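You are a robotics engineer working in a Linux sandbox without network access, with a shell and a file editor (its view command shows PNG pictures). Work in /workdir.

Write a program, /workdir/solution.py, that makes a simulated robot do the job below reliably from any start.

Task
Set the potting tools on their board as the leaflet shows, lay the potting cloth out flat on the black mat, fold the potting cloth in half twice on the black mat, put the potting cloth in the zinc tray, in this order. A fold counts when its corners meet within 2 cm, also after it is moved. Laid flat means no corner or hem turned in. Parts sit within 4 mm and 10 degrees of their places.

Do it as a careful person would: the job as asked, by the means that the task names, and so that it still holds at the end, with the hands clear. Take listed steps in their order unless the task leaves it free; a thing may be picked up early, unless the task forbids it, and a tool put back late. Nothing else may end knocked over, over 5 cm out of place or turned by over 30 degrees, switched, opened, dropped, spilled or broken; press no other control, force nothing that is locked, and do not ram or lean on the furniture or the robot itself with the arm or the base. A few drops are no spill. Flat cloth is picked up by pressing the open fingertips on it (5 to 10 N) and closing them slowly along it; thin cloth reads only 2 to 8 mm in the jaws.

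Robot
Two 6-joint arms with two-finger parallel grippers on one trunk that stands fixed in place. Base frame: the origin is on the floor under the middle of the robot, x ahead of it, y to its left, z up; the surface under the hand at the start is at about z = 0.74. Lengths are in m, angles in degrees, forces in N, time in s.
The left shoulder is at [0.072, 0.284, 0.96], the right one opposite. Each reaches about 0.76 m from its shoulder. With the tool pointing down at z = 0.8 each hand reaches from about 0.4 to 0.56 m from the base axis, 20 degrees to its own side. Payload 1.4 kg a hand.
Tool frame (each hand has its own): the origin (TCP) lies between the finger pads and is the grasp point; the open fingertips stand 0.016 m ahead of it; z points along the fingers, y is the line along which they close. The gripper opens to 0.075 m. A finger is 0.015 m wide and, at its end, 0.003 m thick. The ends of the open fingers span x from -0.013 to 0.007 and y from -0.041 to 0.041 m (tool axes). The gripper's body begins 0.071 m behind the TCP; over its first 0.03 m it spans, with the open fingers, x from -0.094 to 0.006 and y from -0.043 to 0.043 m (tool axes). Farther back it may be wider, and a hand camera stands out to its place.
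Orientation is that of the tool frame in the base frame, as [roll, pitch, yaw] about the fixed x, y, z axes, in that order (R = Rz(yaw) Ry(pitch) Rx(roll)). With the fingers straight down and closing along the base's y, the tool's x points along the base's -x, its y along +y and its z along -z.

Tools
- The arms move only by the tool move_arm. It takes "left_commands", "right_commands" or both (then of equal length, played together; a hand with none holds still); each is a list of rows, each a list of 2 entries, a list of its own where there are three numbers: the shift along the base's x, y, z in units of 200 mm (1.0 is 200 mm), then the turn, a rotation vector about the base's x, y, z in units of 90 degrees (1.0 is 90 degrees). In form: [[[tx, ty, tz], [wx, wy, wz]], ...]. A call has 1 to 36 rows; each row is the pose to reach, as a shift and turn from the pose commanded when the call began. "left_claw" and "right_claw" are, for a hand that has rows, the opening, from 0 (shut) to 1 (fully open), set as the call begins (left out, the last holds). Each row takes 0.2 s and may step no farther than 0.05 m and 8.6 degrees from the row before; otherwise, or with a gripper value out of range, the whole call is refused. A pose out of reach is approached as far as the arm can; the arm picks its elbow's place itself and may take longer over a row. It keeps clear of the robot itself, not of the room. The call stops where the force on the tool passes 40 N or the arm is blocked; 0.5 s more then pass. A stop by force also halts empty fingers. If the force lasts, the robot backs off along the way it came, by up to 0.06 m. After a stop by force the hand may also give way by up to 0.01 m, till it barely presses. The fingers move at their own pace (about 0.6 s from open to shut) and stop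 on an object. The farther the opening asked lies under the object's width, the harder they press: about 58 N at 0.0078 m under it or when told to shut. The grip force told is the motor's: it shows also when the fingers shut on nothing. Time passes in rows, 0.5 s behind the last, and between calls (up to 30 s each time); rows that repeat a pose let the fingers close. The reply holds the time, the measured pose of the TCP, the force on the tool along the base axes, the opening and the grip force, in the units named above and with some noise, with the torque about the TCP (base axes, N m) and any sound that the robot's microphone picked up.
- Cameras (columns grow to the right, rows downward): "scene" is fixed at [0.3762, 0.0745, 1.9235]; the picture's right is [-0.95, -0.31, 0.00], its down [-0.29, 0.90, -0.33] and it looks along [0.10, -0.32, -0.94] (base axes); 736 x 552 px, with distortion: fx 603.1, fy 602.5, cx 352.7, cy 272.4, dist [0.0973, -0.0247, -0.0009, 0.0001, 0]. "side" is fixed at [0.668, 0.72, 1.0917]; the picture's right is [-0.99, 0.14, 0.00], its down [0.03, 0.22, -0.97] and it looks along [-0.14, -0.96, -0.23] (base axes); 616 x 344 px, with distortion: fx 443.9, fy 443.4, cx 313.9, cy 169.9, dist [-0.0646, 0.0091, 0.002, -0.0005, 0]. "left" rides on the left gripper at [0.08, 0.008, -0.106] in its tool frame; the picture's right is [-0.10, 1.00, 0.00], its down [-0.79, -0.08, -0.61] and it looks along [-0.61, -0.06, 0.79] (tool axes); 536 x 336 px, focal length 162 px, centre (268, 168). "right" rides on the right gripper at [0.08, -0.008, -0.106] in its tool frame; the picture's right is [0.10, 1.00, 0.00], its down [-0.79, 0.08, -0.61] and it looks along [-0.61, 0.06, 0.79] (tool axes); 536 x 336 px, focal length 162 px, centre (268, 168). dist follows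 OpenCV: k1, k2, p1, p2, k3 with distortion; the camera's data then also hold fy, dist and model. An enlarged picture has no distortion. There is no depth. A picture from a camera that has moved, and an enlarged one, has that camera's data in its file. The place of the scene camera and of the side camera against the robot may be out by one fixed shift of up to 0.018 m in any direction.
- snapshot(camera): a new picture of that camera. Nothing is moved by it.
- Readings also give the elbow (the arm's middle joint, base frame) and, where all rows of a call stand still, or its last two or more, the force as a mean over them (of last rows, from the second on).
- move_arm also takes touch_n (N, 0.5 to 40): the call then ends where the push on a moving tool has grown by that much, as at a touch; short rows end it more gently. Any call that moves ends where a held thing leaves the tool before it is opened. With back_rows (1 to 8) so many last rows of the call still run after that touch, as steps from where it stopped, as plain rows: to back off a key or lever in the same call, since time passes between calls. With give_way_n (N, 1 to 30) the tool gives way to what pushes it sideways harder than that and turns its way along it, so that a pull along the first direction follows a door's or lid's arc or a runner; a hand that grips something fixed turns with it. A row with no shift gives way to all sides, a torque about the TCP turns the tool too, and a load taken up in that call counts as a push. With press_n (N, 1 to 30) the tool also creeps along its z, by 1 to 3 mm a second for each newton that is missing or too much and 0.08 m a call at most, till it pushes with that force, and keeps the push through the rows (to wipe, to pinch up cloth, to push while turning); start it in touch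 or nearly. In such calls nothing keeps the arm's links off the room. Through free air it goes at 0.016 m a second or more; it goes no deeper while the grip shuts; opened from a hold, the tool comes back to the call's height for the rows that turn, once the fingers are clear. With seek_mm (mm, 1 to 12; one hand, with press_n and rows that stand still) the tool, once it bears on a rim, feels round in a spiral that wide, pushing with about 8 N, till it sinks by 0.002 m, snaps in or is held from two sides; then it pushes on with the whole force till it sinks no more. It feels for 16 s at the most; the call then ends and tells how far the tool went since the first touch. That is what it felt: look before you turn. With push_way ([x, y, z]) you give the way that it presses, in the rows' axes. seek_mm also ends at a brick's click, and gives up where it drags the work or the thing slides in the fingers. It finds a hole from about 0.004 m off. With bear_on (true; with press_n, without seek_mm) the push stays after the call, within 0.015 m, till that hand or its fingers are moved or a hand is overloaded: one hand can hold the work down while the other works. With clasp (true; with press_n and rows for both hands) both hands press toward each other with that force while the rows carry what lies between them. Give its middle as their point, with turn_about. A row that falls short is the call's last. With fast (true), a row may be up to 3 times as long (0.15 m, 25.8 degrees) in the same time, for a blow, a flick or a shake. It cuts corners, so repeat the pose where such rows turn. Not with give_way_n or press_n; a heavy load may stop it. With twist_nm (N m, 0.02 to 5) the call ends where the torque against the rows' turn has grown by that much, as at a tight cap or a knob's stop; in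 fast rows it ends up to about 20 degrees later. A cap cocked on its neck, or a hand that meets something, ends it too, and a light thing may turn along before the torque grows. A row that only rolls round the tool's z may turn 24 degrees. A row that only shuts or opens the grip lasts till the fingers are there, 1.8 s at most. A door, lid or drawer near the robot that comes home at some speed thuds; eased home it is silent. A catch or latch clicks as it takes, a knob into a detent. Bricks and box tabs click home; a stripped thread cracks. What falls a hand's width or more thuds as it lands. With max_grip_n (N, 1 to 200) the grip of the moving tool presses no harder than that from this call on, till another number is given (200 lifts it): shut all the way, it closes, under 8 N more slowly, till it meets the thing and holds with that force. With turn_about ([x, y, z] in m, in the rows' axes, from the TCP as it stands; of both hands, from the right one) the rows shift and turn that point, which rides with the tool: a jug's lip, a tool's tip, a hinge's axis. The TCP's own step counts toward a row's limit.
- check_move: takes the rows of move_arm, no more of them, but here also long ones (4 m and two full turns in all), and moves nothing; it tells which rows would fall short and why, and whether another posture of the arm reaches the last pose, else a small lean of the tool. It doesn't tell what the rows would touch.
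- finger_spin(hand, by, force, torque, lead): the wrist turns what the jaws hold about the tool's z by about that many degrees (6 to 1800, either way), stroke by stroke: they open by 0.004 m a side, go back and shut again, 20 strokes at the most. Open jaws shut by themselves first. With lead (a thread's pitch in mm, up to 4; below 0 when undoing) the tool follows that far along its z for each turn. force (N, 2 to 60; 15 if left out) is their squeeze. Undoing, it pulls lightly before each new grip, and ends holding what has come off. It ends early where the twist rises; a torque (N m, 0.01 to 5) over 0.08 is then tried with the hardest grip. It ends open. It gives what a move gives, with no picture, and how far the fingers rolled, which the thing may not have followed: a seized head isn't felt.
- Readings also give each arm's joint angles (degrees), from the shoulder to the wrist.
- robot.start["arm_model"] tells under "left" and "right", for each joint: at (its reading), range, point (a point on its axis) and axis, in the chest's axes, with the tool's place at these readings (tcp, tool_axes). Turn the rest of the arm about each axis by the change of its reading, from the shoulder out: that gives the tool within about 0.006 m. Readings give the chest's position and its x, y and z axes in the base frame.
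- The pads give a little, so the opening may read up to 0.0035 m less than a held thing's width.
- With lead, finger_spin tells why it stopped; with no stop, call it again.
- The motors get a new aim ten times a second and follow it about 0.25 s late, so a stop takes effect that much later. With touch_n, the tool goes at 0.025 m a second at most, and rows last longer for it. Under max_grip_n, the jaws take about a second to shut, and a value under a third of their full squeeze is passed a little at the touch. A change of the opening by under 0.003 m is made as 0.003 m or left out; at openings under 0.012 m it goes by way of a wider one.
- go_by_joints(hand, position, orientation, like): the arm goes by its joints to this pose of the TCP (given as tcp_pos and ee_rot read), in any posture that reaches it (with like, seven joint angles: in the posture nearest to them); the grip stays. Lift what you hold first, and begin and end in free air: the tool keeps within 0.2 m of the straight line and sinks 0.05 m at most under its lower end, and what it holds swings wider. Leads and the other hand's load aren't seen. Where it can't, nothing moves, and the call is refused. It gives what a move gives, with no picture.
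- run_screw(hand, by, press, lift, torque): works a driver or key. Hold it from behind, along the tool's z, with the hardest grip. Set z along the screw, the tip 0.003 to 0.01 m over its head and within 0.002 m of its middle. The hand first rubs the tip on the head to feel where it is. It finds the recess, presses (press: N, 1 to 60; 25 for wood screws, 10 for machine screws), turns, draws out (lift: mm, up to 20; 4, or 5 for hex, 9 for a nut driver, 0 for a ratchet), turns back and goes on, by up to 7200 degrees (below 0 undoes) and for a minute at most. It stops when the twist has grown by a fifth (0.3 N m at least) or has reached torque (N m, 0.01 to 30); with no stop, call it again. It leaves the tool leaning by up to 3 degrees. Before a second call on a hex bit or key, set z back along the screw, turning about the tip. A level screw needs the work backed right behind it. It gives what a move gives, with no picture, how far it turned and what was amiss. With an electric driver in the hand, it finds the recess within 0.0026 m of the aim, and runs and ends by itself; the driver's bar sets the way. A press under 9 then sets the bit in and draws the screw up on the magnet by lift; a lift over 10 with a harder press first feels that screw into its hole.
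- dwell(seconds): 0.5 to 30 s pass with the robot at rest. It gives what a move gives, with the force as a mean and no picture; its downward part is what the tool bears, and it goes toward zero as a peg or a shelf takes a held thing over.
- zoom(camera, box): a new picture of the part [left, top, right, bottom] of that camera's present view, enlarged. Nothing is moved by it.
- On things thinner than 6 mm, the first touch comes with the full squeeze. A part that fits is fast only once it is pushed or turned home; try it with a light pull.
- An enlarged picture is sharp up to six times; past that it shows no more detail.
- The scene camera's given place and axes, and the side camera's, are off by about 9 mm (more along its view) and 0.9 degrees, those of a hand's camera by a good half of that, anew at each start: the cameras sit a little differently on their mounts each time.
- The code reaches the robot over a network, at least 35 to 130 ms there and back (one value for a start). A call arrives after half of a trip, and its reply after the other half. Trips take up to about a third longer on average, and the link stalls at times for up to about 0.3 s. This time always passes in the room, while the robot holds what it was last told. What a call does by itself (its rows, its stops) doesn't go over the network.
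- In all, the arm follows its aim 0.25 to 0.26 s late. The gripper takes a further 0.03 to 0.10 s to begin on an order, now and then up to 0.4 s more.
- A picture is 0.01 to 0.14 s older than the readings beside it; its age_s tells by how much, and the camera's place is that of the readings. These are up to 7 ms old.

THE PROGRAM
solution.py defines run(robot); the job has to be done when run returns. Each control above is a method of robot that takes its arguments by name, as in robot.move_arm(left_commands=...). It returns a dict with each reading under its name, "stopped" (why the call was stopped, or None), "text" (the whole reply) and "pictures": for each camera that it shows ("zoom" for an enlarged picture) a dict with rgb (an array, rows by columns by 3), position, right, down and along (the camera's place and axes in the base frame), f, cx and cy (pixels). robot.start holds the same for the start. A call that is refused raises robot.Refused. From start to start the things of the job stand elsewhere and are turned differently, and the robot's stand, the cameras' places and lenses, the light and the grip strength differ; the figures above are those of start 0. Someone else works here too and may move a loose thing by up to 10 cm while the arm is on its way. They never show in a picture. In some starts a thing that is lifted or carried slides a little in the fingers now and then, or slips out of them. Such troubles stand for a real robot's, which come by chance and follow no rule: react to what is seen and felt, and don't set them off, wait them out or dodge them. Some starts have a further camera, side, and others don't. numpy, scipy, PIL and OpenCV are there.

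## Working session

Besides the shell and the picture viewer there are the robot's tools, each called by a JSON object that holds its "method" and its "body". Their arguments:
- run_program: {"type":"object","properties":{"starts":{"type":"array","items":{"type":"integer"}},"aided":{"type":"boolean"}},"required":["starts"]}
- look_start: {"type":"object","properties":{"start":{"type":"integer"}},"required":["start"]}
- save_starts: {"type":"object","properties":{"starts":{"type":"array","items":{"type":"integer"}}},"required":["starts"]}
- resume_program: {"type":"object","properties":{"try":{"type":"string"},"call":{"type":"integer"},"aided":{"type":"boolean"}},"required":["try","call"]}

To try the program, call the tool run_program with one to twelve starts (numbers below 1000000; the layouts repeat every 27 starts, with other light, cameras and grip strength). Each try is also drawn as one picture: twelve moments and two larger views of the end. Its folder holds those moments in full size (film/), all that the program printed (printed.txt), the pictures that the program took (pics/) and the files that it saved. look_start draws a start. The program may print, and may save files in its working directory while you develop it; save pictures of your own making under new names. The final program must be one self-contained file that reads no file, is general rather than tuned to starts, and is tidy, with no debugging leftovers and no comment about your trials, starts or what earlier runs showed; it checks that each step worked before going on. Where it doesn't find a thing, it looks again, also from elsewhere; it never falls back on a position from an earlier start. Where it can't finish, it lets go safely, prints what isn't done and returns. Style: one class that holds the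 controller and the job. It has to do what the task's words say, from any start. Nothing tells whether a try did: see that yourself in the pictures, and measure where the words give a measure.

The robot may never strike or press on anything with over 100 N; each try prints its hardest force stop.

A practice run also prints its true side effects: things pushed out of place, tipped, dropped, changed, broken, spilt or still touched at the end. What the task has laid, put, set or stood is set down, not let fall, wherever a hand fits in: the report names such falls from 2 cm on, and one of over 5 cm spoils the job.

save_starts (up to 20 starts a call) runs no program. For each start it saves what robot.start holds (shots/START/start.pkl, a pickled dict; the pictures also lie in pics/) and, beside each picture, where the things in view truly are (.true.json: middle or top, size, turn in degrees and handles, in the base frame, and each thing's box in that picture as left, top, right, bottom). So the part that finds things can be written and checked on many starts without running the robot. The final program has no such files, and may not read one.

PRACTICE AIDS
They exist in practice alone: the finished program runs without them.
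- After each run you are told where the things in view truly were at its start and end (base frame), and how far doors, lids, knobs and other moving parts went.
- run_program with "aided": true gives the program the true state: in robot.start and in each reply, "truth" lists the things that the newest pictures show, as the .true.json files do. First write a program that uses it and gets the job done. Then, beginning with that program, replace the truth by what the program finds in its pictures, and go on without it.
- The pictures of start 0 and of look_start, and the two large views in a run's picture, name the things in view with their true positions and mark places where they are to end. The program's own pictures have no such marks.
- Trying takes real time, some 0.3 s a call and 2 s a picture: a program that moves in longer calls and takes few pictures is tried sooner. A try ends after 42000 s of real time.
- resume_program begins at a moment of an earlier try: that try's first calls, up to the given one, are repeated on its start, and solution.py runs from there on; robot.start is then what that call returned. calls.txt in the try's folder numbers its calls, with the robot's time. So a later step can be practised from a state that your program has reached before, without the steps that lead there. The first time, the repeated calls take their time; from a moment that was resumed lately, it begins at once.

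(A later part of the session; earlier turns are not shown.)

View /workdir/tmp/m.png

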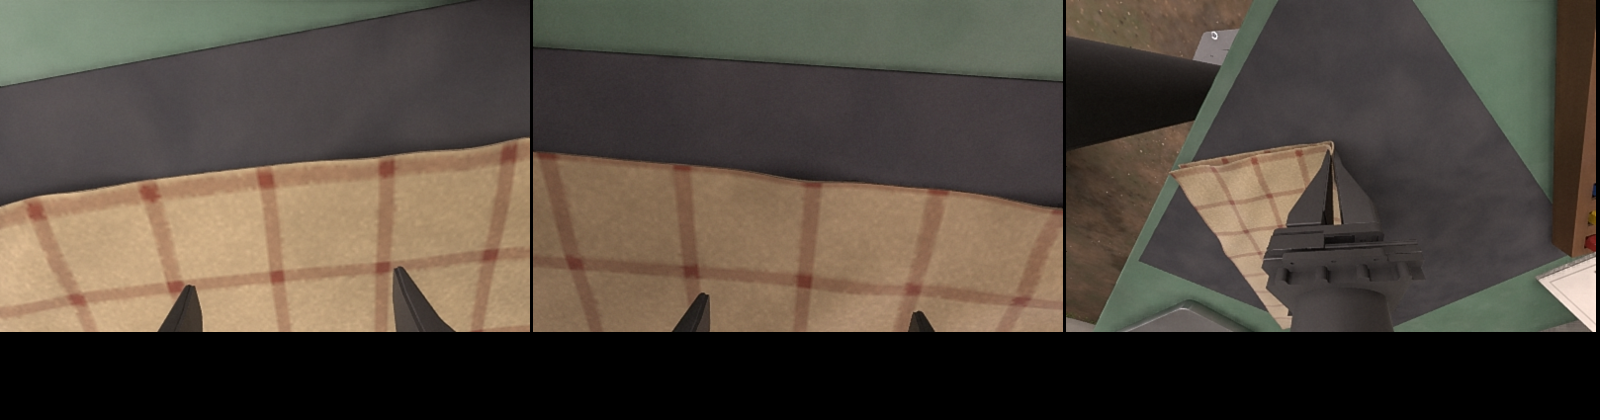

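```bash
cd /workdir && python - <<'E'
s=open('vv.py').read().split("if __name__")[0]
t=open('t45.py').read().split('\n',1)[1].split("\nif __name__")[0]
open('vl.py','w').write(s+t+'\n')
E
sed -i '1s/.*/exec(open("vl.py").read())/' t46.py; python t46.py
```

```text
he other arm 44
  both [-25, -20, -20, -19, -19, -18, -17, -16, -15, -14, -13, -11, -10, -9, -8, -7, -7, -6, -6, -5, -4, -4, -2, -1, 3, 4, 5, 5, 5, 7, 11, 14, 14, 15, 17, 22, 23, 25, 27, 29, 33, 38, 51, 60]
  still [33, 46, 48, 50, 52, 55, 85, 109, 116, 123, 130, 135, 141, 146, 152, 155, 156, 156, 160, 161, 187, 192, 192, 202, 207, 211, 214, 215, 215, 229, 229, 231, 235, 237, 253, 257, 266, 283, 305, 312, 313, 335, 351, 362]
  body [8, 13, 35, 35, 38, 39, 39, 45, 50, 50, 50, 50, 50, 50, 50, 50, 50, 50, 50, 50, 50, 50, 50, 50, 50, 50, 50, 50, 50, 50, 50, 50, 50, 50, 50, 50, 50, 50, 50, 50, 50, 50, 50, 50]
he shoulder) all 5
  both [105, 106, 106, 106, 109]
  still [107, 169, 184, 224, 285]
  body [-54, -53, -51, -51, 50]
robot's body 45
  both [-26, -23, -23, -19, -14, -13, -12, -11, -11, -8, -3, 0, 13, 15, 18, 24, 33, 34, 34, 37, 43, 43, 45, 46, 52, 53, 57, 59, 61, 61, 65, 65, 68, 72, 73, 79, 80, 80, 81, 84, 85, 88, 90, 102, 103]
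  still [59, 68, 79, 81, 84, 98, 104, 108, 116, 123, 125, 130, 131, 133, 147, 149, 153, 155, 162, 175, 177, 177, 184, 189, 196, 201, 209, 214, 215, 217, 220, 233, 240, 241, 271, 283, 284, 293, 298, 299, 322, 336, 367, 367, 397]
  body [-47, -44, -43, -42, -32, -19, -15, -14, -14, -14, -14, -12, -12, -12, -11, -10, -10, -10, -9, -9, -7, -5, -1, -1, -1, -1, 0, 1, 1, 2, 3, 4, 5, 5, 5, 5, 6, 7, 7, 8, 8, 10, 10, 13, 14]
robot's body all 55
  both [90, 92, 96, 98, 102, 102, 102, 103, 103, 103, 103, 103, 103, 104, 104, 104, 104, 104, 104, 104, 104, 104, 105, 105, 105, 105, 105, 105, 106, 106, 106, 106, 106, 107, 107, 107, 107, 107, 108, 108, 108, 108, 108, 108, 108, 108, 108, 108, 109, 109, 109, 109, 110, 110, 110]
  still [98, 113, 123, 131, 132, 136, 142, 143, 146, 147, 148, 152, 154, 162, 166, 173, 174, 181, 186, 201, 203, 210, 215, 219, 229, 235, 240, 245, 245, 247, 257, 260, 260, 263, 263, 265, 267, 270, 280, 283, 283, 292, 296, 296, 297, 298, 302, 303, 304, 305, 306, 333, 340, 369, 433]
  body [-52, -52, -49, -44, -42, -39, -38, -37, -36, -35, -33, -32, -30, -30, -29, -25, -25, -25, -25, -22, -21, -21, -20, -20, -19, -19, -18, -18, -17, -16, -16, -15, -15, -13, -13, -11, -8, -8, -7, -6, -5, -4, -3, -2, -1, 1, 3, 4, 6, 9, 16, 25, 27, 41, 50]
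[("robot's body all", 'right', 107, 146, 50, [233, 67, 755]), ("robot's body all", 'right', 104, 113, 27, [263, 77, 755]), ("robot's body all", 'left', 106, 235, 41, [247, 85, 755])]
ok body [-13.  -9.  -8.  -8.  -8.  -7.  -7.  -6.  -5.  -4.  -4.  -2.  -2.   2.   3.   3.   3.   5.   6.   6.] ok still [-26. -11. -10.  -6.  -6.  -2.  -1.  -1.   1.   2.   4.   5.   5.   6.   7.  10.  12.  12.  12.  14.]
```

```bash
cd /workdir && sed -n 105,145p src/a_geom.py && cat > t47.py <<'E'
exec(open("vl.py").read())
import re
o=pickle.load(open('/workdir/runs/036_start0/chk.pkl','rb'))
def pts(h,T):
    q=solve_arm(h,T)[0];J=arm_joints(h,q);return np.concatenate([J,placed(T,np.array([[-.044,0,-.12],[-.044,0,-.07],[0,0,0],[.09,0,-.117]]))],1)
OK=[];BD=[]
for x in o:
    n=len(x['ap']);bad=np.zeros(n,bool);other=False;amb=np.zeros(n,bool)
    for h in HANDS:
        m=re.search(h+r' hand would fall short: row ([\d, ]+)\(row \d+: ([^;]*); short by ([\d.]+) m',x['text'])
        if m:
            r=[int(k)-1 for k in m[1].split(',')]
            if 'other arm' in m[2]: bad[r]=True
            else: amb[:]=True
    if amb.any(): continue
    A,B=pts('left',x['P']['left']),pts('right',x['P']['right'])
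    OK+= [(A[k],B[k]) for k in range(n) if not bad[k]]
    e=np.nonzero(np.diff(bad))[0]
    if len(e): BD.append((A[e[0]+1],B[e[0]+1],x['ap'][e[0]+1]))
A,B=np.array([a for a,b in OK]),np.array([b for a,b in OK]);a,b=np.array([x[0] for x in BD]),np.array([x[1] for x in BD]);print(A.shape,a.shape)
D=np.linalg.norm(A[:,:,None]-B[:,None],axis=3).min(0);D=np.minimum(D,D.T);print(np.round(D*1e3).astype(int))
d=np.linalg.norm(a[:,:,None]-b[:,None],axis=3)
for k in range(len(a)):
    m=d[k]-D;i=np.unravel_index(m.argmin(),m.shape);print((int(i[0]),int(i[1])),round(m.min()*1e3),round(BD[k][2]*1e3),end=' | ')
pickle.dump((A,B,a,b),open('tmp/aa.pkl','wb'))
E
python t47.py
```

```text
def solve_arm(hand, T):
    """Joint angles for tool poses (... x 4 x 4), and the slack to the nearest limit (radians; below 0 is out of reach)."""
    s = SIDE[hand]
    x, y, z = T[..., :3, 0], T[..., :3, 1], T[..., :3, 2]
    w = T[..., :3, 3] + T[..., :3, :3] @ WRIST_IN_TOOL - SHOULDER[hand]
    swing = np.arctan2(w[..., 1], w[..., 0])
    c, n = np.cos(swing), np.sin(swing)
    z_out, z_side = c * z[..., 0] + n * z[..., 1], c * z[..., 1] - n * z[..., 0]
    pitch = np.arctan2(z_out, z[..., 2]) % (2 * np.pi)
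    q5 = np.arccos(np.clip(-s * z_side, -1, 1))
    pivot = np.stack([c * np.cos(pitch), n * np.cos(pitch), -np.sin(pitch)], -1)
    q6 = s * np.arctan2((y * pivot).sum(-1), (x * pivot).sum(-1))
    out = np.hypot(w[..., 0], w[..., 1]) - 0.02 - WRIST_LINK * np.sin(pitch)
    high = w[..., 2] - WRIST_LINK * np.cos(pitch)
    bend_cos = (out ** 2 + high ** 2 - UPPER_ARM ** 2 - FOREARM ** 2) / (2 * UPPER_ARM * FOREARM)
    bend = np.arccos(np.clip(bend_cos, -1, 1))
    q2 = np.arctan2(out, high) - np.arctan2(FOREARM * np.sin(bend), UPPER_ARM + FOREARM * np.cos(bend))
    q3 = bend + FOREARM_SET
    q = np.stack([-s * swing, q2, q3, pitch - q2 - q3, q5, q6], -1)
    slack = np.minimum(q - JOINT_LOW, JOINT_HIGH - q).min(-1)
    return q, np.minimum(slack, np.where(bend_cos < 1, bend - 0.2, 0.8 - bend_cos))


def arm_joints(hand, q):
    """Shoulder, elbow, forearm end and wrist of an arm at these joint angles (... x 4 x 3)."""
    swing = -SIDE[hand] * q[..., 0]
    angles = np.stack([q[..., 1], q[..., 1] + q[..., 2] - FOREARM_SET, q[..., 1] + q[..., 2] + q[..., 3]], -1)
    lengths = np.array([UPPER_ARM, FOREARM, WRIST_LINK])
    start = np.zeros_like(angles[..., :1])
    out = 0.02 + np.concatenate([start, np.cumsum(lengths * np.sin(angles), -1)], -1)
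    high = np.concatenate([start, np.cumsum(lengths * np.cos(angles), -1)], -1)
    return SHOULDER[hand] + np.stack([out * np.cos(swing)[..., None], out * np.sin(swing)[..., None], high], -1)


def tool_pose(hand, q):
    s = SIDE[hand]
    R = (turn([0, 0, -s * q[0]]) @ turn([0, q[1] + q[2] + q[3], 0]) @ turn([-s * q[4], 0, 0]) @ turn([0, q[5], 0])
         @ turn([s * math.pi / 2, 0, 0]))
    return pose(R, arm_joints(hand, np.asarray(q))[3] - R @ WRIST_IN_TOOL)


(6098, 8, 3) (35, 8, 3)
[[568 372 231 238 242 233 257 126]
 [372 283 182 213 233 256 320 246]
 [231 182  61  63  87 124 194  67]
 [238 213  63  55  36  55 129  19]
 [242 233  87  36  56  21  95  17]
 [233 256 124  55  21  50  52  11]
 [257 320 194 129  95  52  83  18]
 [126 246  67  19  17  11  18  28]]
(0, 0) 7 -14 | (0, 0) 17 -22 | (0, 0) 13 18 | (0, 0) 11 -2 | (0, 0) 3 1 | (0, 0) 7 -22 | (0, 0) 6 -15 | (0, 0) 13 -24 | (0, 0) 4 -15 | (0, 0) 4 15 | (7, 6) 9 3 | (0, 0) 7 30 | (0, 0) 15 25 | (0, 0) 4 -1 | (0, 0) 11 -5 | (0, 0) 6 8 | (0, 0) 12 -22 | (0, 0) 13 19 | (0, 0) 13 -7 | (0, 0) 8 -13 | (0, 0) 11 21 | (0, 0) 12 -11 | (0, 0) 13 -2 | (0, 0) 16 5 | (0, 0) 7 -17 | (0, 0) 16 -10 | (0, 0) 8 -11 | (0, 0) 3 13 | (0, 0) 12 -18 | (0, 0) 9 17 | (0, 0) 2 -12 | (0, 0) 2 52 | (0, 0) 3 -8 | (0, 0) 13 10 | (0, 0) 7 -24 | 
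```

```bash
cd /workdir && cat > t47.py <<'E'
exec(open("vl.py").read())
import re
o=pickle.load(open('/workdir/runs/036_start0/chk.pkl','rb'))
def pts(h,T):
    q=solve_arm(h,T)[0];J=arm_joints(h,q);return np.concatenate([J,placed(T,np.array([[-.044,0,-.075],[0,0,0]]))],1)
def segs(P): return P[:-1,None]+(P[1:]-P[:-1])[:,None]*np.linspace(0,1,12)[:,None]
for x in o:
    n=len(x['ap'])
    for h in HANDS:
        m=re.search(h+r' hand would fall short: row ([\d, ]+)\(row \d+: ([^;]*); short by ([\d.]+) m',x['text'])
        if m and 'other arm' in m[2]:
            r=[int(k)-1 for k in m[1].split(',')];k=r[0]
            def dist(k2):
                a,b=segs(pts(h,x['P'][h])[k]),segs(pts(OTHER[h],x['P'][OTHER[h]])[k2]);d=np.linalg.norm(a[:,None,:,None]-b[None,:,None],axis=-1).min((2,3));i=np.unravel_index(d.argmin(),d.shape)
                return '%d-%d %3d'%(*i,d.min()*1e3)
            print(h[0],'rows %d..%d of %d'%(r[0],r[-1],n),'short',m[3],'ap %3d'%(x['ap'][k]*1e3),'same row',dist(k),'| last',dist(-1),'| first',dist(0))
E
python t47.py | awk 'NR%2==0'
```

```text
l rows 19..19 of 24 short 0.004 ap -22 same row 4-4 137 | last 4-4 123 | first 4-3 206
r rows 12..12 of 18 short 0.004 ap  17 same row 3-2 131 | last 3-3 111 | first 3-2 178
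l rows 15..15 of 23 short 0.003 ap   0 same row 3-3 118 | last 3-3  91 | first 3-3 178
l rows 18..18 of 21 short 0.004 ap -15 same row 1-1  71 | last 1-1  64 | first 1-1 141
l rows 16..16 of 17 short 0.004 ap -24 same row 3-3 102 | last 3-3 102 | first 3-3 166
l rows 14..14 of 21 short 0.005 ap  -3 same row 3-3 108 | last 3-3  85 | first 3-3 162
l rows 22..22 of 31 short 0.003 ap   3 same row 2-3 111 | last 3-3  87 | first 2-3 188
r rows 11..11 of 18 short 0.004 ap  24 same row 3-4 139 | last 3-4 119 | first 3-4 178
r rows 14..14 of 25 short 0.004 ap  -1 same row 2-3 134 | last 2-3  95 | first 2-3 190
l rows 11..11 of 19 short 0.004 ap   8 same row 1-1 111 | last 1-1  87 | first 1-1 147
r rows 9..9 of 16 short 0.004 ap  19 same row 2-1 108 | last 2-1  84 | first 2-1 144
l rows 15..15 of 21 short 0.003 ap -13 same row 2-3 123 | last 2-3 104 | first 2-3 180
l rows 11..11 of 18 short 0.004 ap  20 same row 2-1 138 | last 2-1 114 | first 2-1 183
l rows 16..16 of 25 short 0.004 ap  -2 same row 3-3  89 | last 3-3  59 | first 2-3 148
r rows 14..14 of 26 short 0.004 ap   4 same row 4-4 163 | last 4-4 123 | first 3-4 214
l rows 14..14 of 18 short 0.004 ap  -9 same row 1-1 192 | last 1-1 180 | first 1-1 247
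r rows 18..18 of 25 short 0.004 ap -11 same row 3-3  82 | last 3-3  60 | first 3-3 148
l rows 19..19 of 22 short 0.003 ap -18 same row 3-4  80 | last 3-4  72 | first 3-4 154
l rows 22..22 of 23 short 0.004 ap -27 same row 3-3  55 | last 3-3  55 | first 3-3 141
l rows 15..15 of 18 short 0.003 ap -12 same row 3-3 108 | last 3-3 100 | first 3-3 167
l rows 15..15 of 22 short 0.004 ap  -7 same row 3-3 109 | last 3-3  86 | first 3-3 169
l rows 19..19 of 21 short 0.004 ap -23 same row 3-4  75 | last 3-4  71 | first 3-4 151
```

```bash
cd /workdir
cat > t48.py <<'E'
exec(open("vl.py").read())
j=job('runs/035_start7/ck_1394.pkl');j.errors={h:np.zeros(25) for h in HANDS}
j.solids=lambda skip=():[solid(pose(p=PLATFORM[0]),PLATFORM[1])]
B=hand_balls(.06);B=B[B[:,2]<-.03]
def opts(h,p,along,moves):
    T=tip_poses(np.array([hand_axes(along+s,l) for s in (-math.pi/2,math.pi/2) for l in np.radians(np.arange(-40,41,5))]),lift_to(p,MAT_Z))
    sl,room=j.pose_quality(h,T,.06,skip=(OTHER[h],));g=(placed(T,B[:,:3])[...,2]-B[:,3]).min(1)-MAT_Z
    for m in moves: sl=np.minimum(sl,j.angles_for(h,m@T)[1])
    return T[(sl>.15)&(room>.02)&(g>.02)]
def best(c,th,w=.078):
    u=direction(th);out=-1
    for way in (across(u),-across(u)):
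      for ahead in (.02,.09,.16):
        r=j.lay_route(ahead*way,way,.188,.03,0.);moves=[pose(p=.22*UP)]+[pose(p=r[i]) for i in (0,2,-1)]
        A,Bb=(opts(h,c+SIDE[h]*w*u,heading(way),moves) for h in HANDS)
        if not len(A) or not len(Bb): continue
        i,k=np.nonzero(np.ones((len(A),len(Bb))))
        out=max(out,np.min([j.arms_apart({'left':m@A[i],'right':m@Bb[k]},.06) for m in [np.eye(4)]+moves],0).max())
    return out
print('th   ',list(range(30,151,15)))
for x in (.34,.40,.46,.52):
    for y in (0,.08,.16):
        print(x,y,[int(max(best(np.array([x,y]),math.radians(t))*1e3,-99)) for t in range(30,151,15)],flush=True)
for i in range(27):
    t=truth(i);t={x['name']:x for x in t} if isinstance(t,list) else t;m=t.get('black mat');print(i,m and (m['top'][:2],m['yaw']),end=' ')
E
time python t48.py
```

```text
th    [30, 45, 60, 75, 90, 105, 120, 135, 150]
0.34 0 [-99, -99, -99, 58, 58, 58, -99, -99, -99]
0.34 0.08 [-99, -99, 16, 58, 58, 58, -99, -99, -99]
0.34 0.16 [-99, -99, 16, 43, 58, 58, -99, -99, -99]
0.4 0 [-1, -99, -99, 58, 58, 58, -99, -99, -1]
0.4 0.08 [-1, -1, -99, 43, 58, 58, -99, -99, -99]
0.4 0.16 [-1, -1, 2, 8, 58, -99, -99, -99, -99]
0.46 0 [-99, -99, -99, -99, 58, -99, -99, -99, -99]
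0.46 0.08 [-1, -1, -99, -99, 58, -99, -99, -99, -99]
0.46 0.16 [-1, -1, -1, -99, -99, -99, -99, -99, -99]
0.52 0 [-99, -99, -99, -99, -99, -99, -99, -99, -99]
0.52 0.08 [-99, -99, -99, -99, -99, -99, -99, -99, -99]
0.52 0.16 [-99, -99, -99, -99, -99, -99, -99, -99, -99]
0 ([0.379, -0.308], -135.0) 1 ([0.436, 0.1], -90.0) 2 ([0.386, 0.15], -90.0) 3 ([0.386, 0.15], -90.0) 4 ([0.536, 0.1], -90.0) 5 ([0.386, 0.05], -90.0) 6 ([0.379, 0.308], -45.0) 7 ([0.486, 0.15], -90.0) 8 ([0.379, 0.238], -45.0) 9 ([0.486, 0.15], -90.0) 10 None 11 ([0.436, 0.1], -90.0) 12 ([0.436, 0.1], -90.0) 13 ([0.436, 0.0], -90.0) 14 ([0.486, -0.05], -90.0) 15 ([0.486, 0.15], -90.0) 16 ([0.386, -0.05], -90.0) 17 ([0.486, -0.05], -90.0) 18 ([0.386, 0.15], -90.0) 19 ([0.486, 0.05], -90.0) 20 ([0.386, -0.05], -90.0) 21 ([0.436, 0.2], -90.0) 22 ([0.486, 0.05], -90.0) 23 ([0.436, 0.1], -90.0) 24 ([0.386, 0.15], -90.0) 25 ([0.386, 0.25], -90.0) 26 ([0.486, 0.0], -90.0) 
real	0m3.763s
user	0m3.371s
sys	0m0.189s
```

```bash
cd /workdir && cat > t48.py <<'E'
exec(open("vl.py").read())
j=job('runs/035_start7/ck_1394.pkl');j.errors={h:np.zeros(25) for h in HANDS}
j.solids=lambda skip=():[solid(pose(p=PLATFORM[0]),PLATFORM[1])]
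B=hand_balls(.06);B=B[B[:,2]<-.03]
def opts(h,p,along,moves):
    T=tip_poses(np.array([hand_axes(along+s,l) for s in (-math.pi/2,math.pi/2) for l in np.radians(np.arange(-40,41,4))]),lift_to(p,MAT_Z))
    sl,room=j.pose_quality(h,T,.06,skip=(OTHER[h],));g=(placed(T,B[:,:3])[...,2]-B[:,3]).min(1)-MAT_Z
    for m in moves: sl=np.minimum(sl,j.angles_for(h,m@T)[1])
    return T[(sl>.12)&(room>.02)&(g>.02)]
def best(c,th,w=.078):
    u=direction(th);moves=[pose(p=.04*UP)]
    A,Bb=(opts(h,c+SIDE[h]*w*u,heading(across(u)),moves) for h in HANDS)
    if not len(A) or not len(Bb): return -.099
    i,k=np.nonzero(np.ones((len(A),len(Bb))))
    return np.min([j.arms_apart({'left':m@A[i],'right':m@Bb[k]},.06) for m in [np.eye(4)]+moves],0).max()
print('th       ',''.join('%4d'%t for t in range(0,181,15)))
for x in (.34,.40,.46,.50,.54):
    for y in (-.08,0,.08,.16,.24):
        print('%.2f %5.2f'%(x,y),''.join('%4d'%int(max(best(np.array([x,y]),math.radians(t))*1e3,-99)) for t in range(0,181,15)),flush=True)
E
time python t48.py; sed -n 89,96p src/a_geom.py
```

```text
th           0  15  30  45  60  75  90 105 120 135 150 165 180
0.34 -0.08  -38 -30 -12  21  62  62  62  62  62  -7  -7 -16 -21
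0.34  0.00  -28 -16  -7  15  62  62  62  62  62  15  -7 -16 -28
0.34  0.08  -21 -16  -7  -7  62  62  62  62  62  21 -12 -30 -38
0.34  0.16  -99 -99  -7  -7  48  62  62  62  62  21 -99 -66 -63
0.34  0.24  -99 -99 -99 -99  48  48  55  62  62 -99 -99 -99 -99
0.40 -0.08  -23 -16   1  42  62  62  62  62  55  48  17 -19 -31
0.40  0.00  -24 -16   7  48  62  62  62  62  62  48   7 -16 -24
0.40  0.08  -31 -19  17  48  55  62  62  62  62  42   1 -16 -23
0.40  0.16    1 -16  28  48  48  62  62  62  62 -99 -99 -99 -99
0.40  0.24  -99 -99  28  48  48  48  62  62 -99 -99 -99 -99 -99
0.46 -0.08   -1 -99 -99 -99 -99  62  62  62  55  26  -1  -1  -1
0.46  0.00   -1  -1  -1  27  62  62  62  62  62  27  -1  -1  -1
0.46  0.08   -1  -1  -1  26  55  62  62  62 -99 -99 -99 -99  -1
0.46  0.16   -1  -1  15  37  48  62  62  62 -99 -99 -99 -99 -99
0.46  0.24  -99 -99  15  26  48  48  62 -99 -99 -99 -99 -99 -99
0.50 -0.08  -99 -99 -99 -99 -99  62  62  62  42   5  -1  -1  -1
0.50  0.00   -1  -1  -1   1 -99  62  62  62 -99   1  -1  -1  -1
0.50  0.08   -1  -1  -1   5  42  62  62  62 -99 -99 -99 -99 -99
0.50  0.16   -1  -1  -1  -1  26  62  62 -99 -99 -99 -99 -99 -99
0.50  0.24  -99 -99  -1  -1  26  48 -99 -99 -99 -99 -99 -99 -99
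0.54 -0.08  -99 -99 -99 -99 -99 -99  62  48   1   1  -1  -1  -1
0.54  0.00  -99 -99 -99 -99 -99 -99  62 -99 -99 -99 -99 -99 -99
0.54  0.08   -1  -1  -1   1   1  48  62 -99 -99 -99 -99 -99 -99
0.54  0.16  -99  -1  -1  -1  21  48 -99 -99 -99 -99 -99 -99 -99
0.54  0.24  -99 -99 -99 -99 -99 -99 -99 -99 -99 -99 -99 -99 -99
def hand_axes(yaw, lean=0.0, toward=None):
    """Tool axes with the fingers down and the gripper's back facing yaw, then leaning their tips toward a heading."""
    R = turn([0, 0, yaw]) @ np.diag([-1.0, 1.0, -1.0])
    toward = yaw if toward is None else toward
    return turn(lean * np.array([math.sin(toward), -math.cos(toward), 0.0])) @ R


# ---------------------------------------------------------------- arm kinematics
real	0m3.766s
user	0m2.980s
sys	0m0.410s
```

```bash
cd /workdir && wc -l src/*.py exp/*.py
```

```text
   205 src/a_geom.py
   256 src/b_vision.py
   107 src/c_body.py
    90 src/d_space.py
   167 src/e_cloth_vision.py
   275 src/f_items.py
   270 src/g_arms.py
   152 src/h_plan.py
   387 src/k_items.py
   161 src/m_room.py
   440 src/p_cloth.py
   139 src/q_fold.py
    35 exp/base.py
     8 exp/c0.py
     9 exp/c1.py
    16 exp/c2.py
    14 exp/c3.py
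    26 exp/c4.py
    19 exp/c5.py
    11 exp/c6.py
    17 exp/c7.py
    26 exp/cal2.py
    16 exp/calib.py
    63 exp/clib.py
    21 exp/d1.py
    16 exp/d2.py
    21 exp/d3.py
    52 exp/devhead.py
     9 exp/e1.py
    14 exp/e2.py
    22 exp/e3.py
    11 exp/e4.py
     7 exp/e5.py
    15 exp/fric.py
    15 exp/g2.py
    33 exp/geo.py
     9 exp/i1.py
    20 exp/i2.py
    19 exp/ilib.py
    22 exp/k1.py
    24 exp/m1.py
     6 exp/p1.py
    67 exp/plib.py
    29 exp/s1.py
  3341 total
```

```bash
cd /workdir && cat src/q_fold.py
```

```text
    # ------------------------------------------------------------ folding

    def footprint_costs(self, ground, middles, u, half):
        """How unfit the mat is for a rectangle of cloth at these middles, with its first half size along u."""
        shape = box_grid((0, 0), half, 0.03)[:, :2] @ np.array([u, across(u)])
        return map_value(ground, ground.cost, np.asarray(middles)[..., None, :] + shape).mean(-1)

    def plan_second_fold(self, ground, ends, shifts=(0.0,)):
        """How to lift a strip by the two ends of its crosswise crease with the hands side by side, and where to lay it."""
        best, length = NS(cost=math.inf), CLOTH_SIDE / 2
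        points = dict(zip(HANDS, sorted(ends, key=lambda p: -p[1])))
        middle, crease = np.mean(ends, 0), unit(points["left"] - points["right"])
        for way, ahead, shift in itertools.product((across(crease), -across(crease)), (0.02, 0.07, 0.12, 0.17), shifts):
            end = ahead * way + shift * crease
            route = self.lay_route(end, way, length, FOLD_DRAG, 0.0)
            reach = [norm((lift_to(points[h], 0) + route[i] - SHOULDER[h])[:2]) for h in HANDS for i in (0, -1)]
            cost = 5 * self.footprint_costs(ground, middle + end - way * (length / 2 - RIDGE), way, (length / 2 + 0.015, length / 2 + 0.015))
            if max(reach) < 0.68 and cost < best.cost:
                moves = [pose(p=(length + 0.035) * UP)] + [pose(p=route[i]) for i in (0, 2, -1)]
                poses, effort = self.pinch_pair(points, heading(way), FOLD_GAP, moves)
                if cost + effort < best.cost:
                    best = NS(cost=cost + effort, poses=poses, points=points, way=way, route=route)
        return best

    def plan_first_fold(self, view, corners):
        """How to lift the flat cloth by its crease, and where to lay the strip so that it can be folded again."""
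        ground, length, middle = self.ground_costs(), CLOTH_SIDE / 2, corners.mean(0)
        halves, grips = (corners + np.roll(corners, -1, 0)) / 2, []
        for k in range(4):
            u = unit(halves[k] - halves[k - 2])
            points = {"left": inset_point(view, halves[k], -u, HEM_INSET), "right": inset_point(view, halves[k - 2], u, HEM_INSET)}
            poses, cost = self.pinch_pair(points, heading(across(u)), FOLD_GAP)
            grips += [NS(u=u, points=points, poses=poses, cost=cost)] if cost < 50 else []
        middles, options = box_grid(self.mat[:2, 3], (0.14, 0.14), 0.02)[:, :2], []
        square_on = unit(sum(SIDE[h] * unit(SHOULDER[h][:2] - self.mat[:2, 3]) for h in HANDS))
        for grip, swing, side in itertools.product(grips, np.radians(np.arange(-100, 101, 10)), (1, -1)):
            u = direction(heading(grip.u) + swing)
            way, crease = side * across(u), across(u) * np.sign(across(u)[1])
            cost = grip.cost + 3 * self.footprint_costs(ground, middles, u, (length + 0.005, length / 2 + 0.005)) + 0.2 * abs(swing)
            cost = cost + 3 * (1 - square_on @ crease)
            ends = {h: middles + SIDE[h] * u * (length - HEM_INSET) + way * (length / 2 - RIDGE) for h in HANDS}
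            cost = cost + arms_crossing(ends) + arms_crossing({h: p - way * (length + FOLD_DRAG) for h, p in ends.items()})
            for h, end in ends.items():
                last, first, second = (np.linalg.norm(p - SHOULDER[h][:2], axis=1)
                                       for p in (end, end - way * length, middles + SIDE[h] * crease * 0.08))
                cost = cost + (8 * np.maximum(last - 0.58, 0) + 8 * np.maximum(first - 0.6, 0) + 8 * np.maximum(second - 0.5, 0)
                               + 8 * np.maximum(0.22 - np.minimum(last, first), 0) + 15 * np.maximum(0.06 - map_value(ground, ground.room, end), 0))
            for k in np.argsort(cost)[[0, 3, 8]]:
                options.append(NS(cost=float(cost[k]), grip=grip, swing=swing, u=u, way=way, middle=middles[k]))
        best, tried = None, 0
        for option in sorted(options, key=lambda o: o.cost)[:60]:
            second = self.plan_second_fold(ground, option.middle + np.outer((1, -1), across(option.u)) * (length / 2 - HEM_INSET))
            if second.cost >= 50:
                continue
            routes, axes, reach = {}, {}, norm(option.grip.points["left"] - option.grip.points["right"]) / 2
            for h in HANDS:
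                end = option.middle + SIDE[h] * option.u * reach + option.way * (length / 2 - RIDGE)
                lay = self.lay_route(end, option.way, length, FOLD_DRAG)
                parts = np.linspace(0, 1, 5)[1:-1]
                pivots = middle + parts[:, None] * (lay[0][:2] - SIDE[h] * option.u * reach - middle)
                arc = [np.r_[p + SIDE[h] * direction(heading(option.grip.u) + s * option.swing) * reach, lay[0][2]] for p, s in zip(pivots, parts)]
                routes[h] = [np.r_[option.grip.points[h], lay[0][2]], *arc, *lay]
                axes[h] = [turn([0, 0, s * option.swing]) @ option.grip.poses[h][:3, :3] for s in (0, *parts, *[1] * len(lay))]
            option.plans, effort = self.plan_routes(option.grip.poses, routes, axes, strict=6)
            option.parts = (option.cost, second.cost, effort)  # DEV
            option.cost += second.cost + 0.2 * effort
            if effort < 50:
                best, tried = option if best is None or option.cost < best.cost else best, tried + 1
                if tried == 4:
                    break
        return best

    def grip_exactly(self, view, poses, gap=FOLD_GAP):
        """Pinches the cloth at the places that a view shows under these poses, with all their hands or none; gives the poses, or None."""
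        for hand, T in poses.items():
            self.travel(hand, shifted(T, 0.06 * UP), gap, still=2)
        shifts = {h: self.cloth_shift(h, view, apply(T, FINGERTIP)[:2]) for h, T in poses.items()}
        shifts = {h: np.zeros(2) if s is None else s for h, s in shifts.items()}  # DEV
        if any(shift is None for shift in shifts.values()):
            return None
        poses = {h: shifted(T, lift_to(shifts[h], 0.0)) for h, T in poses.items()}
        if self.pinch(poses, gap, 0.012, 0.0018):
            return poses
        self.let_go(poses, gap)
        return None

    def fold_first(self, view):
        plan = self.plan_first_fold(view, squareness(view).corners)
        log('   fold1', plan and (round(np.degrees(heading(plan.grip.u))), round(np.degrees(plan.swing)), plan.middle, round(np.degrees(heading(plan.way))), np.round(plan.parts, 1)))  # DEV
        if plan is None or self.grip_exactly(view, plan.grip.poses) is None:
            return None
        self.follow(plan.plans, 0.03, free=False)
        dev_laid(self)  # DEV
        self.put_down(FOLD_GAP)
        return plan

    def fold_second(self, view):
        corners = hem_corners(view)
        halves = (corners + np.roll(corners, -1, 0)) / 2
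        k = int(norm(halves[0] - halves[2]) > norm(halves[1] - halves[3]))
        u = unit(halves[k] - halves[k + 2])
        ends = [inset_point(view, halves[k], -u, HEM_INSET + 0.004), inset_point(view, halves[k + 2], u, HEM_INSET + 0.004)]
        plan = self.plan_second_fold(self.ground_costs(), ends, (0.0, -0.04, 0.04))
        log('   fold2', plan.cost, plan.cost < 50 and (round(np.degrees(heading(plan.way))), plan.route[-1]))  # DEV
        poses = plan.cost < 50 and self.grip_exactly(view, plan.poses)
        if not poses:
            return None
        self.follow({h: [shifted(poses[h], p) for p in (plan.route[0] * UP, *plan.route)] for h in HANDS}, 0.03, free=False)
        dev_laid(self)  # DEV
        self.put_down(FOLD_GAP)
        return plan

    # ------------------------------------------------------------ taking the folded cloth to the tray

    def carry_packet(self, view, apex, goal, floor, crosswise=False, gap=FOLD_GAP):
        """Lifts the folded cloth by a corner and lays it down at a goal."""
        corners = hem_corners(view)
        apex = corners[np.linalg.norm(corners - apex, axis=1).argmin()]
        out = unit(apex - corners.mean(0))
        point, along = apex - out * (gap / 2 + (0.02 if crosswise else 0.026)), heading(out) + crosswise * math.pi / 2
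        length = norm(point - corners.mean(0)) + norm(apex - corners.mean(0))
        best = NS(cost=math.inf)
        for hand in HANDS:
            T, effort = self.pinch_pose(hand, point, along, gap, 0.1)
            for way in (direction(heading(goal[:, 0]) + a) for a in np.radians(np.arange(45, 405, 90))):
                swing = wrap(heading(way) - heading(out))
                lay = self.lay_route(goal[:2, 3] + way * (length - 0.133 - RIDGE / 2), way, length - RIDGE / 2, 0.02, floor + 0.006)
                route = [np.r_[point - 0.4 * length * out, lay[0][2]], *lay]
                if effort + 0.5 * abs(swing) < min(best.cost, 50):
                    plans, cost = self.plan_routes({hand: T}, {hand: route}, {hand: [T[:3, :3]] + [turn(swing * UP) @ T[:3, :3]] * len(lay)}, strict=6)
                    if effort + 0.5 * abs(swing) + 0.2 * cost < best.cost and cost < 50:
                        best = NS(cost=effort + 0.5 * abs(swing) + 0.2 * cost, poses={hand: T}, plans=plans, swing=swing, way=way)
        log('   packet', best.cost, best.cost < 50 and (list(best.poses), round(np.degrees(best.swing))))  # DEV
        if best.cost >= 50 or not self.grip_exactly(view, best.poses, gap):
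            return None
        dev_follow(self, best.plans)  # DEV
        self.put_down(gap)
        return best
```

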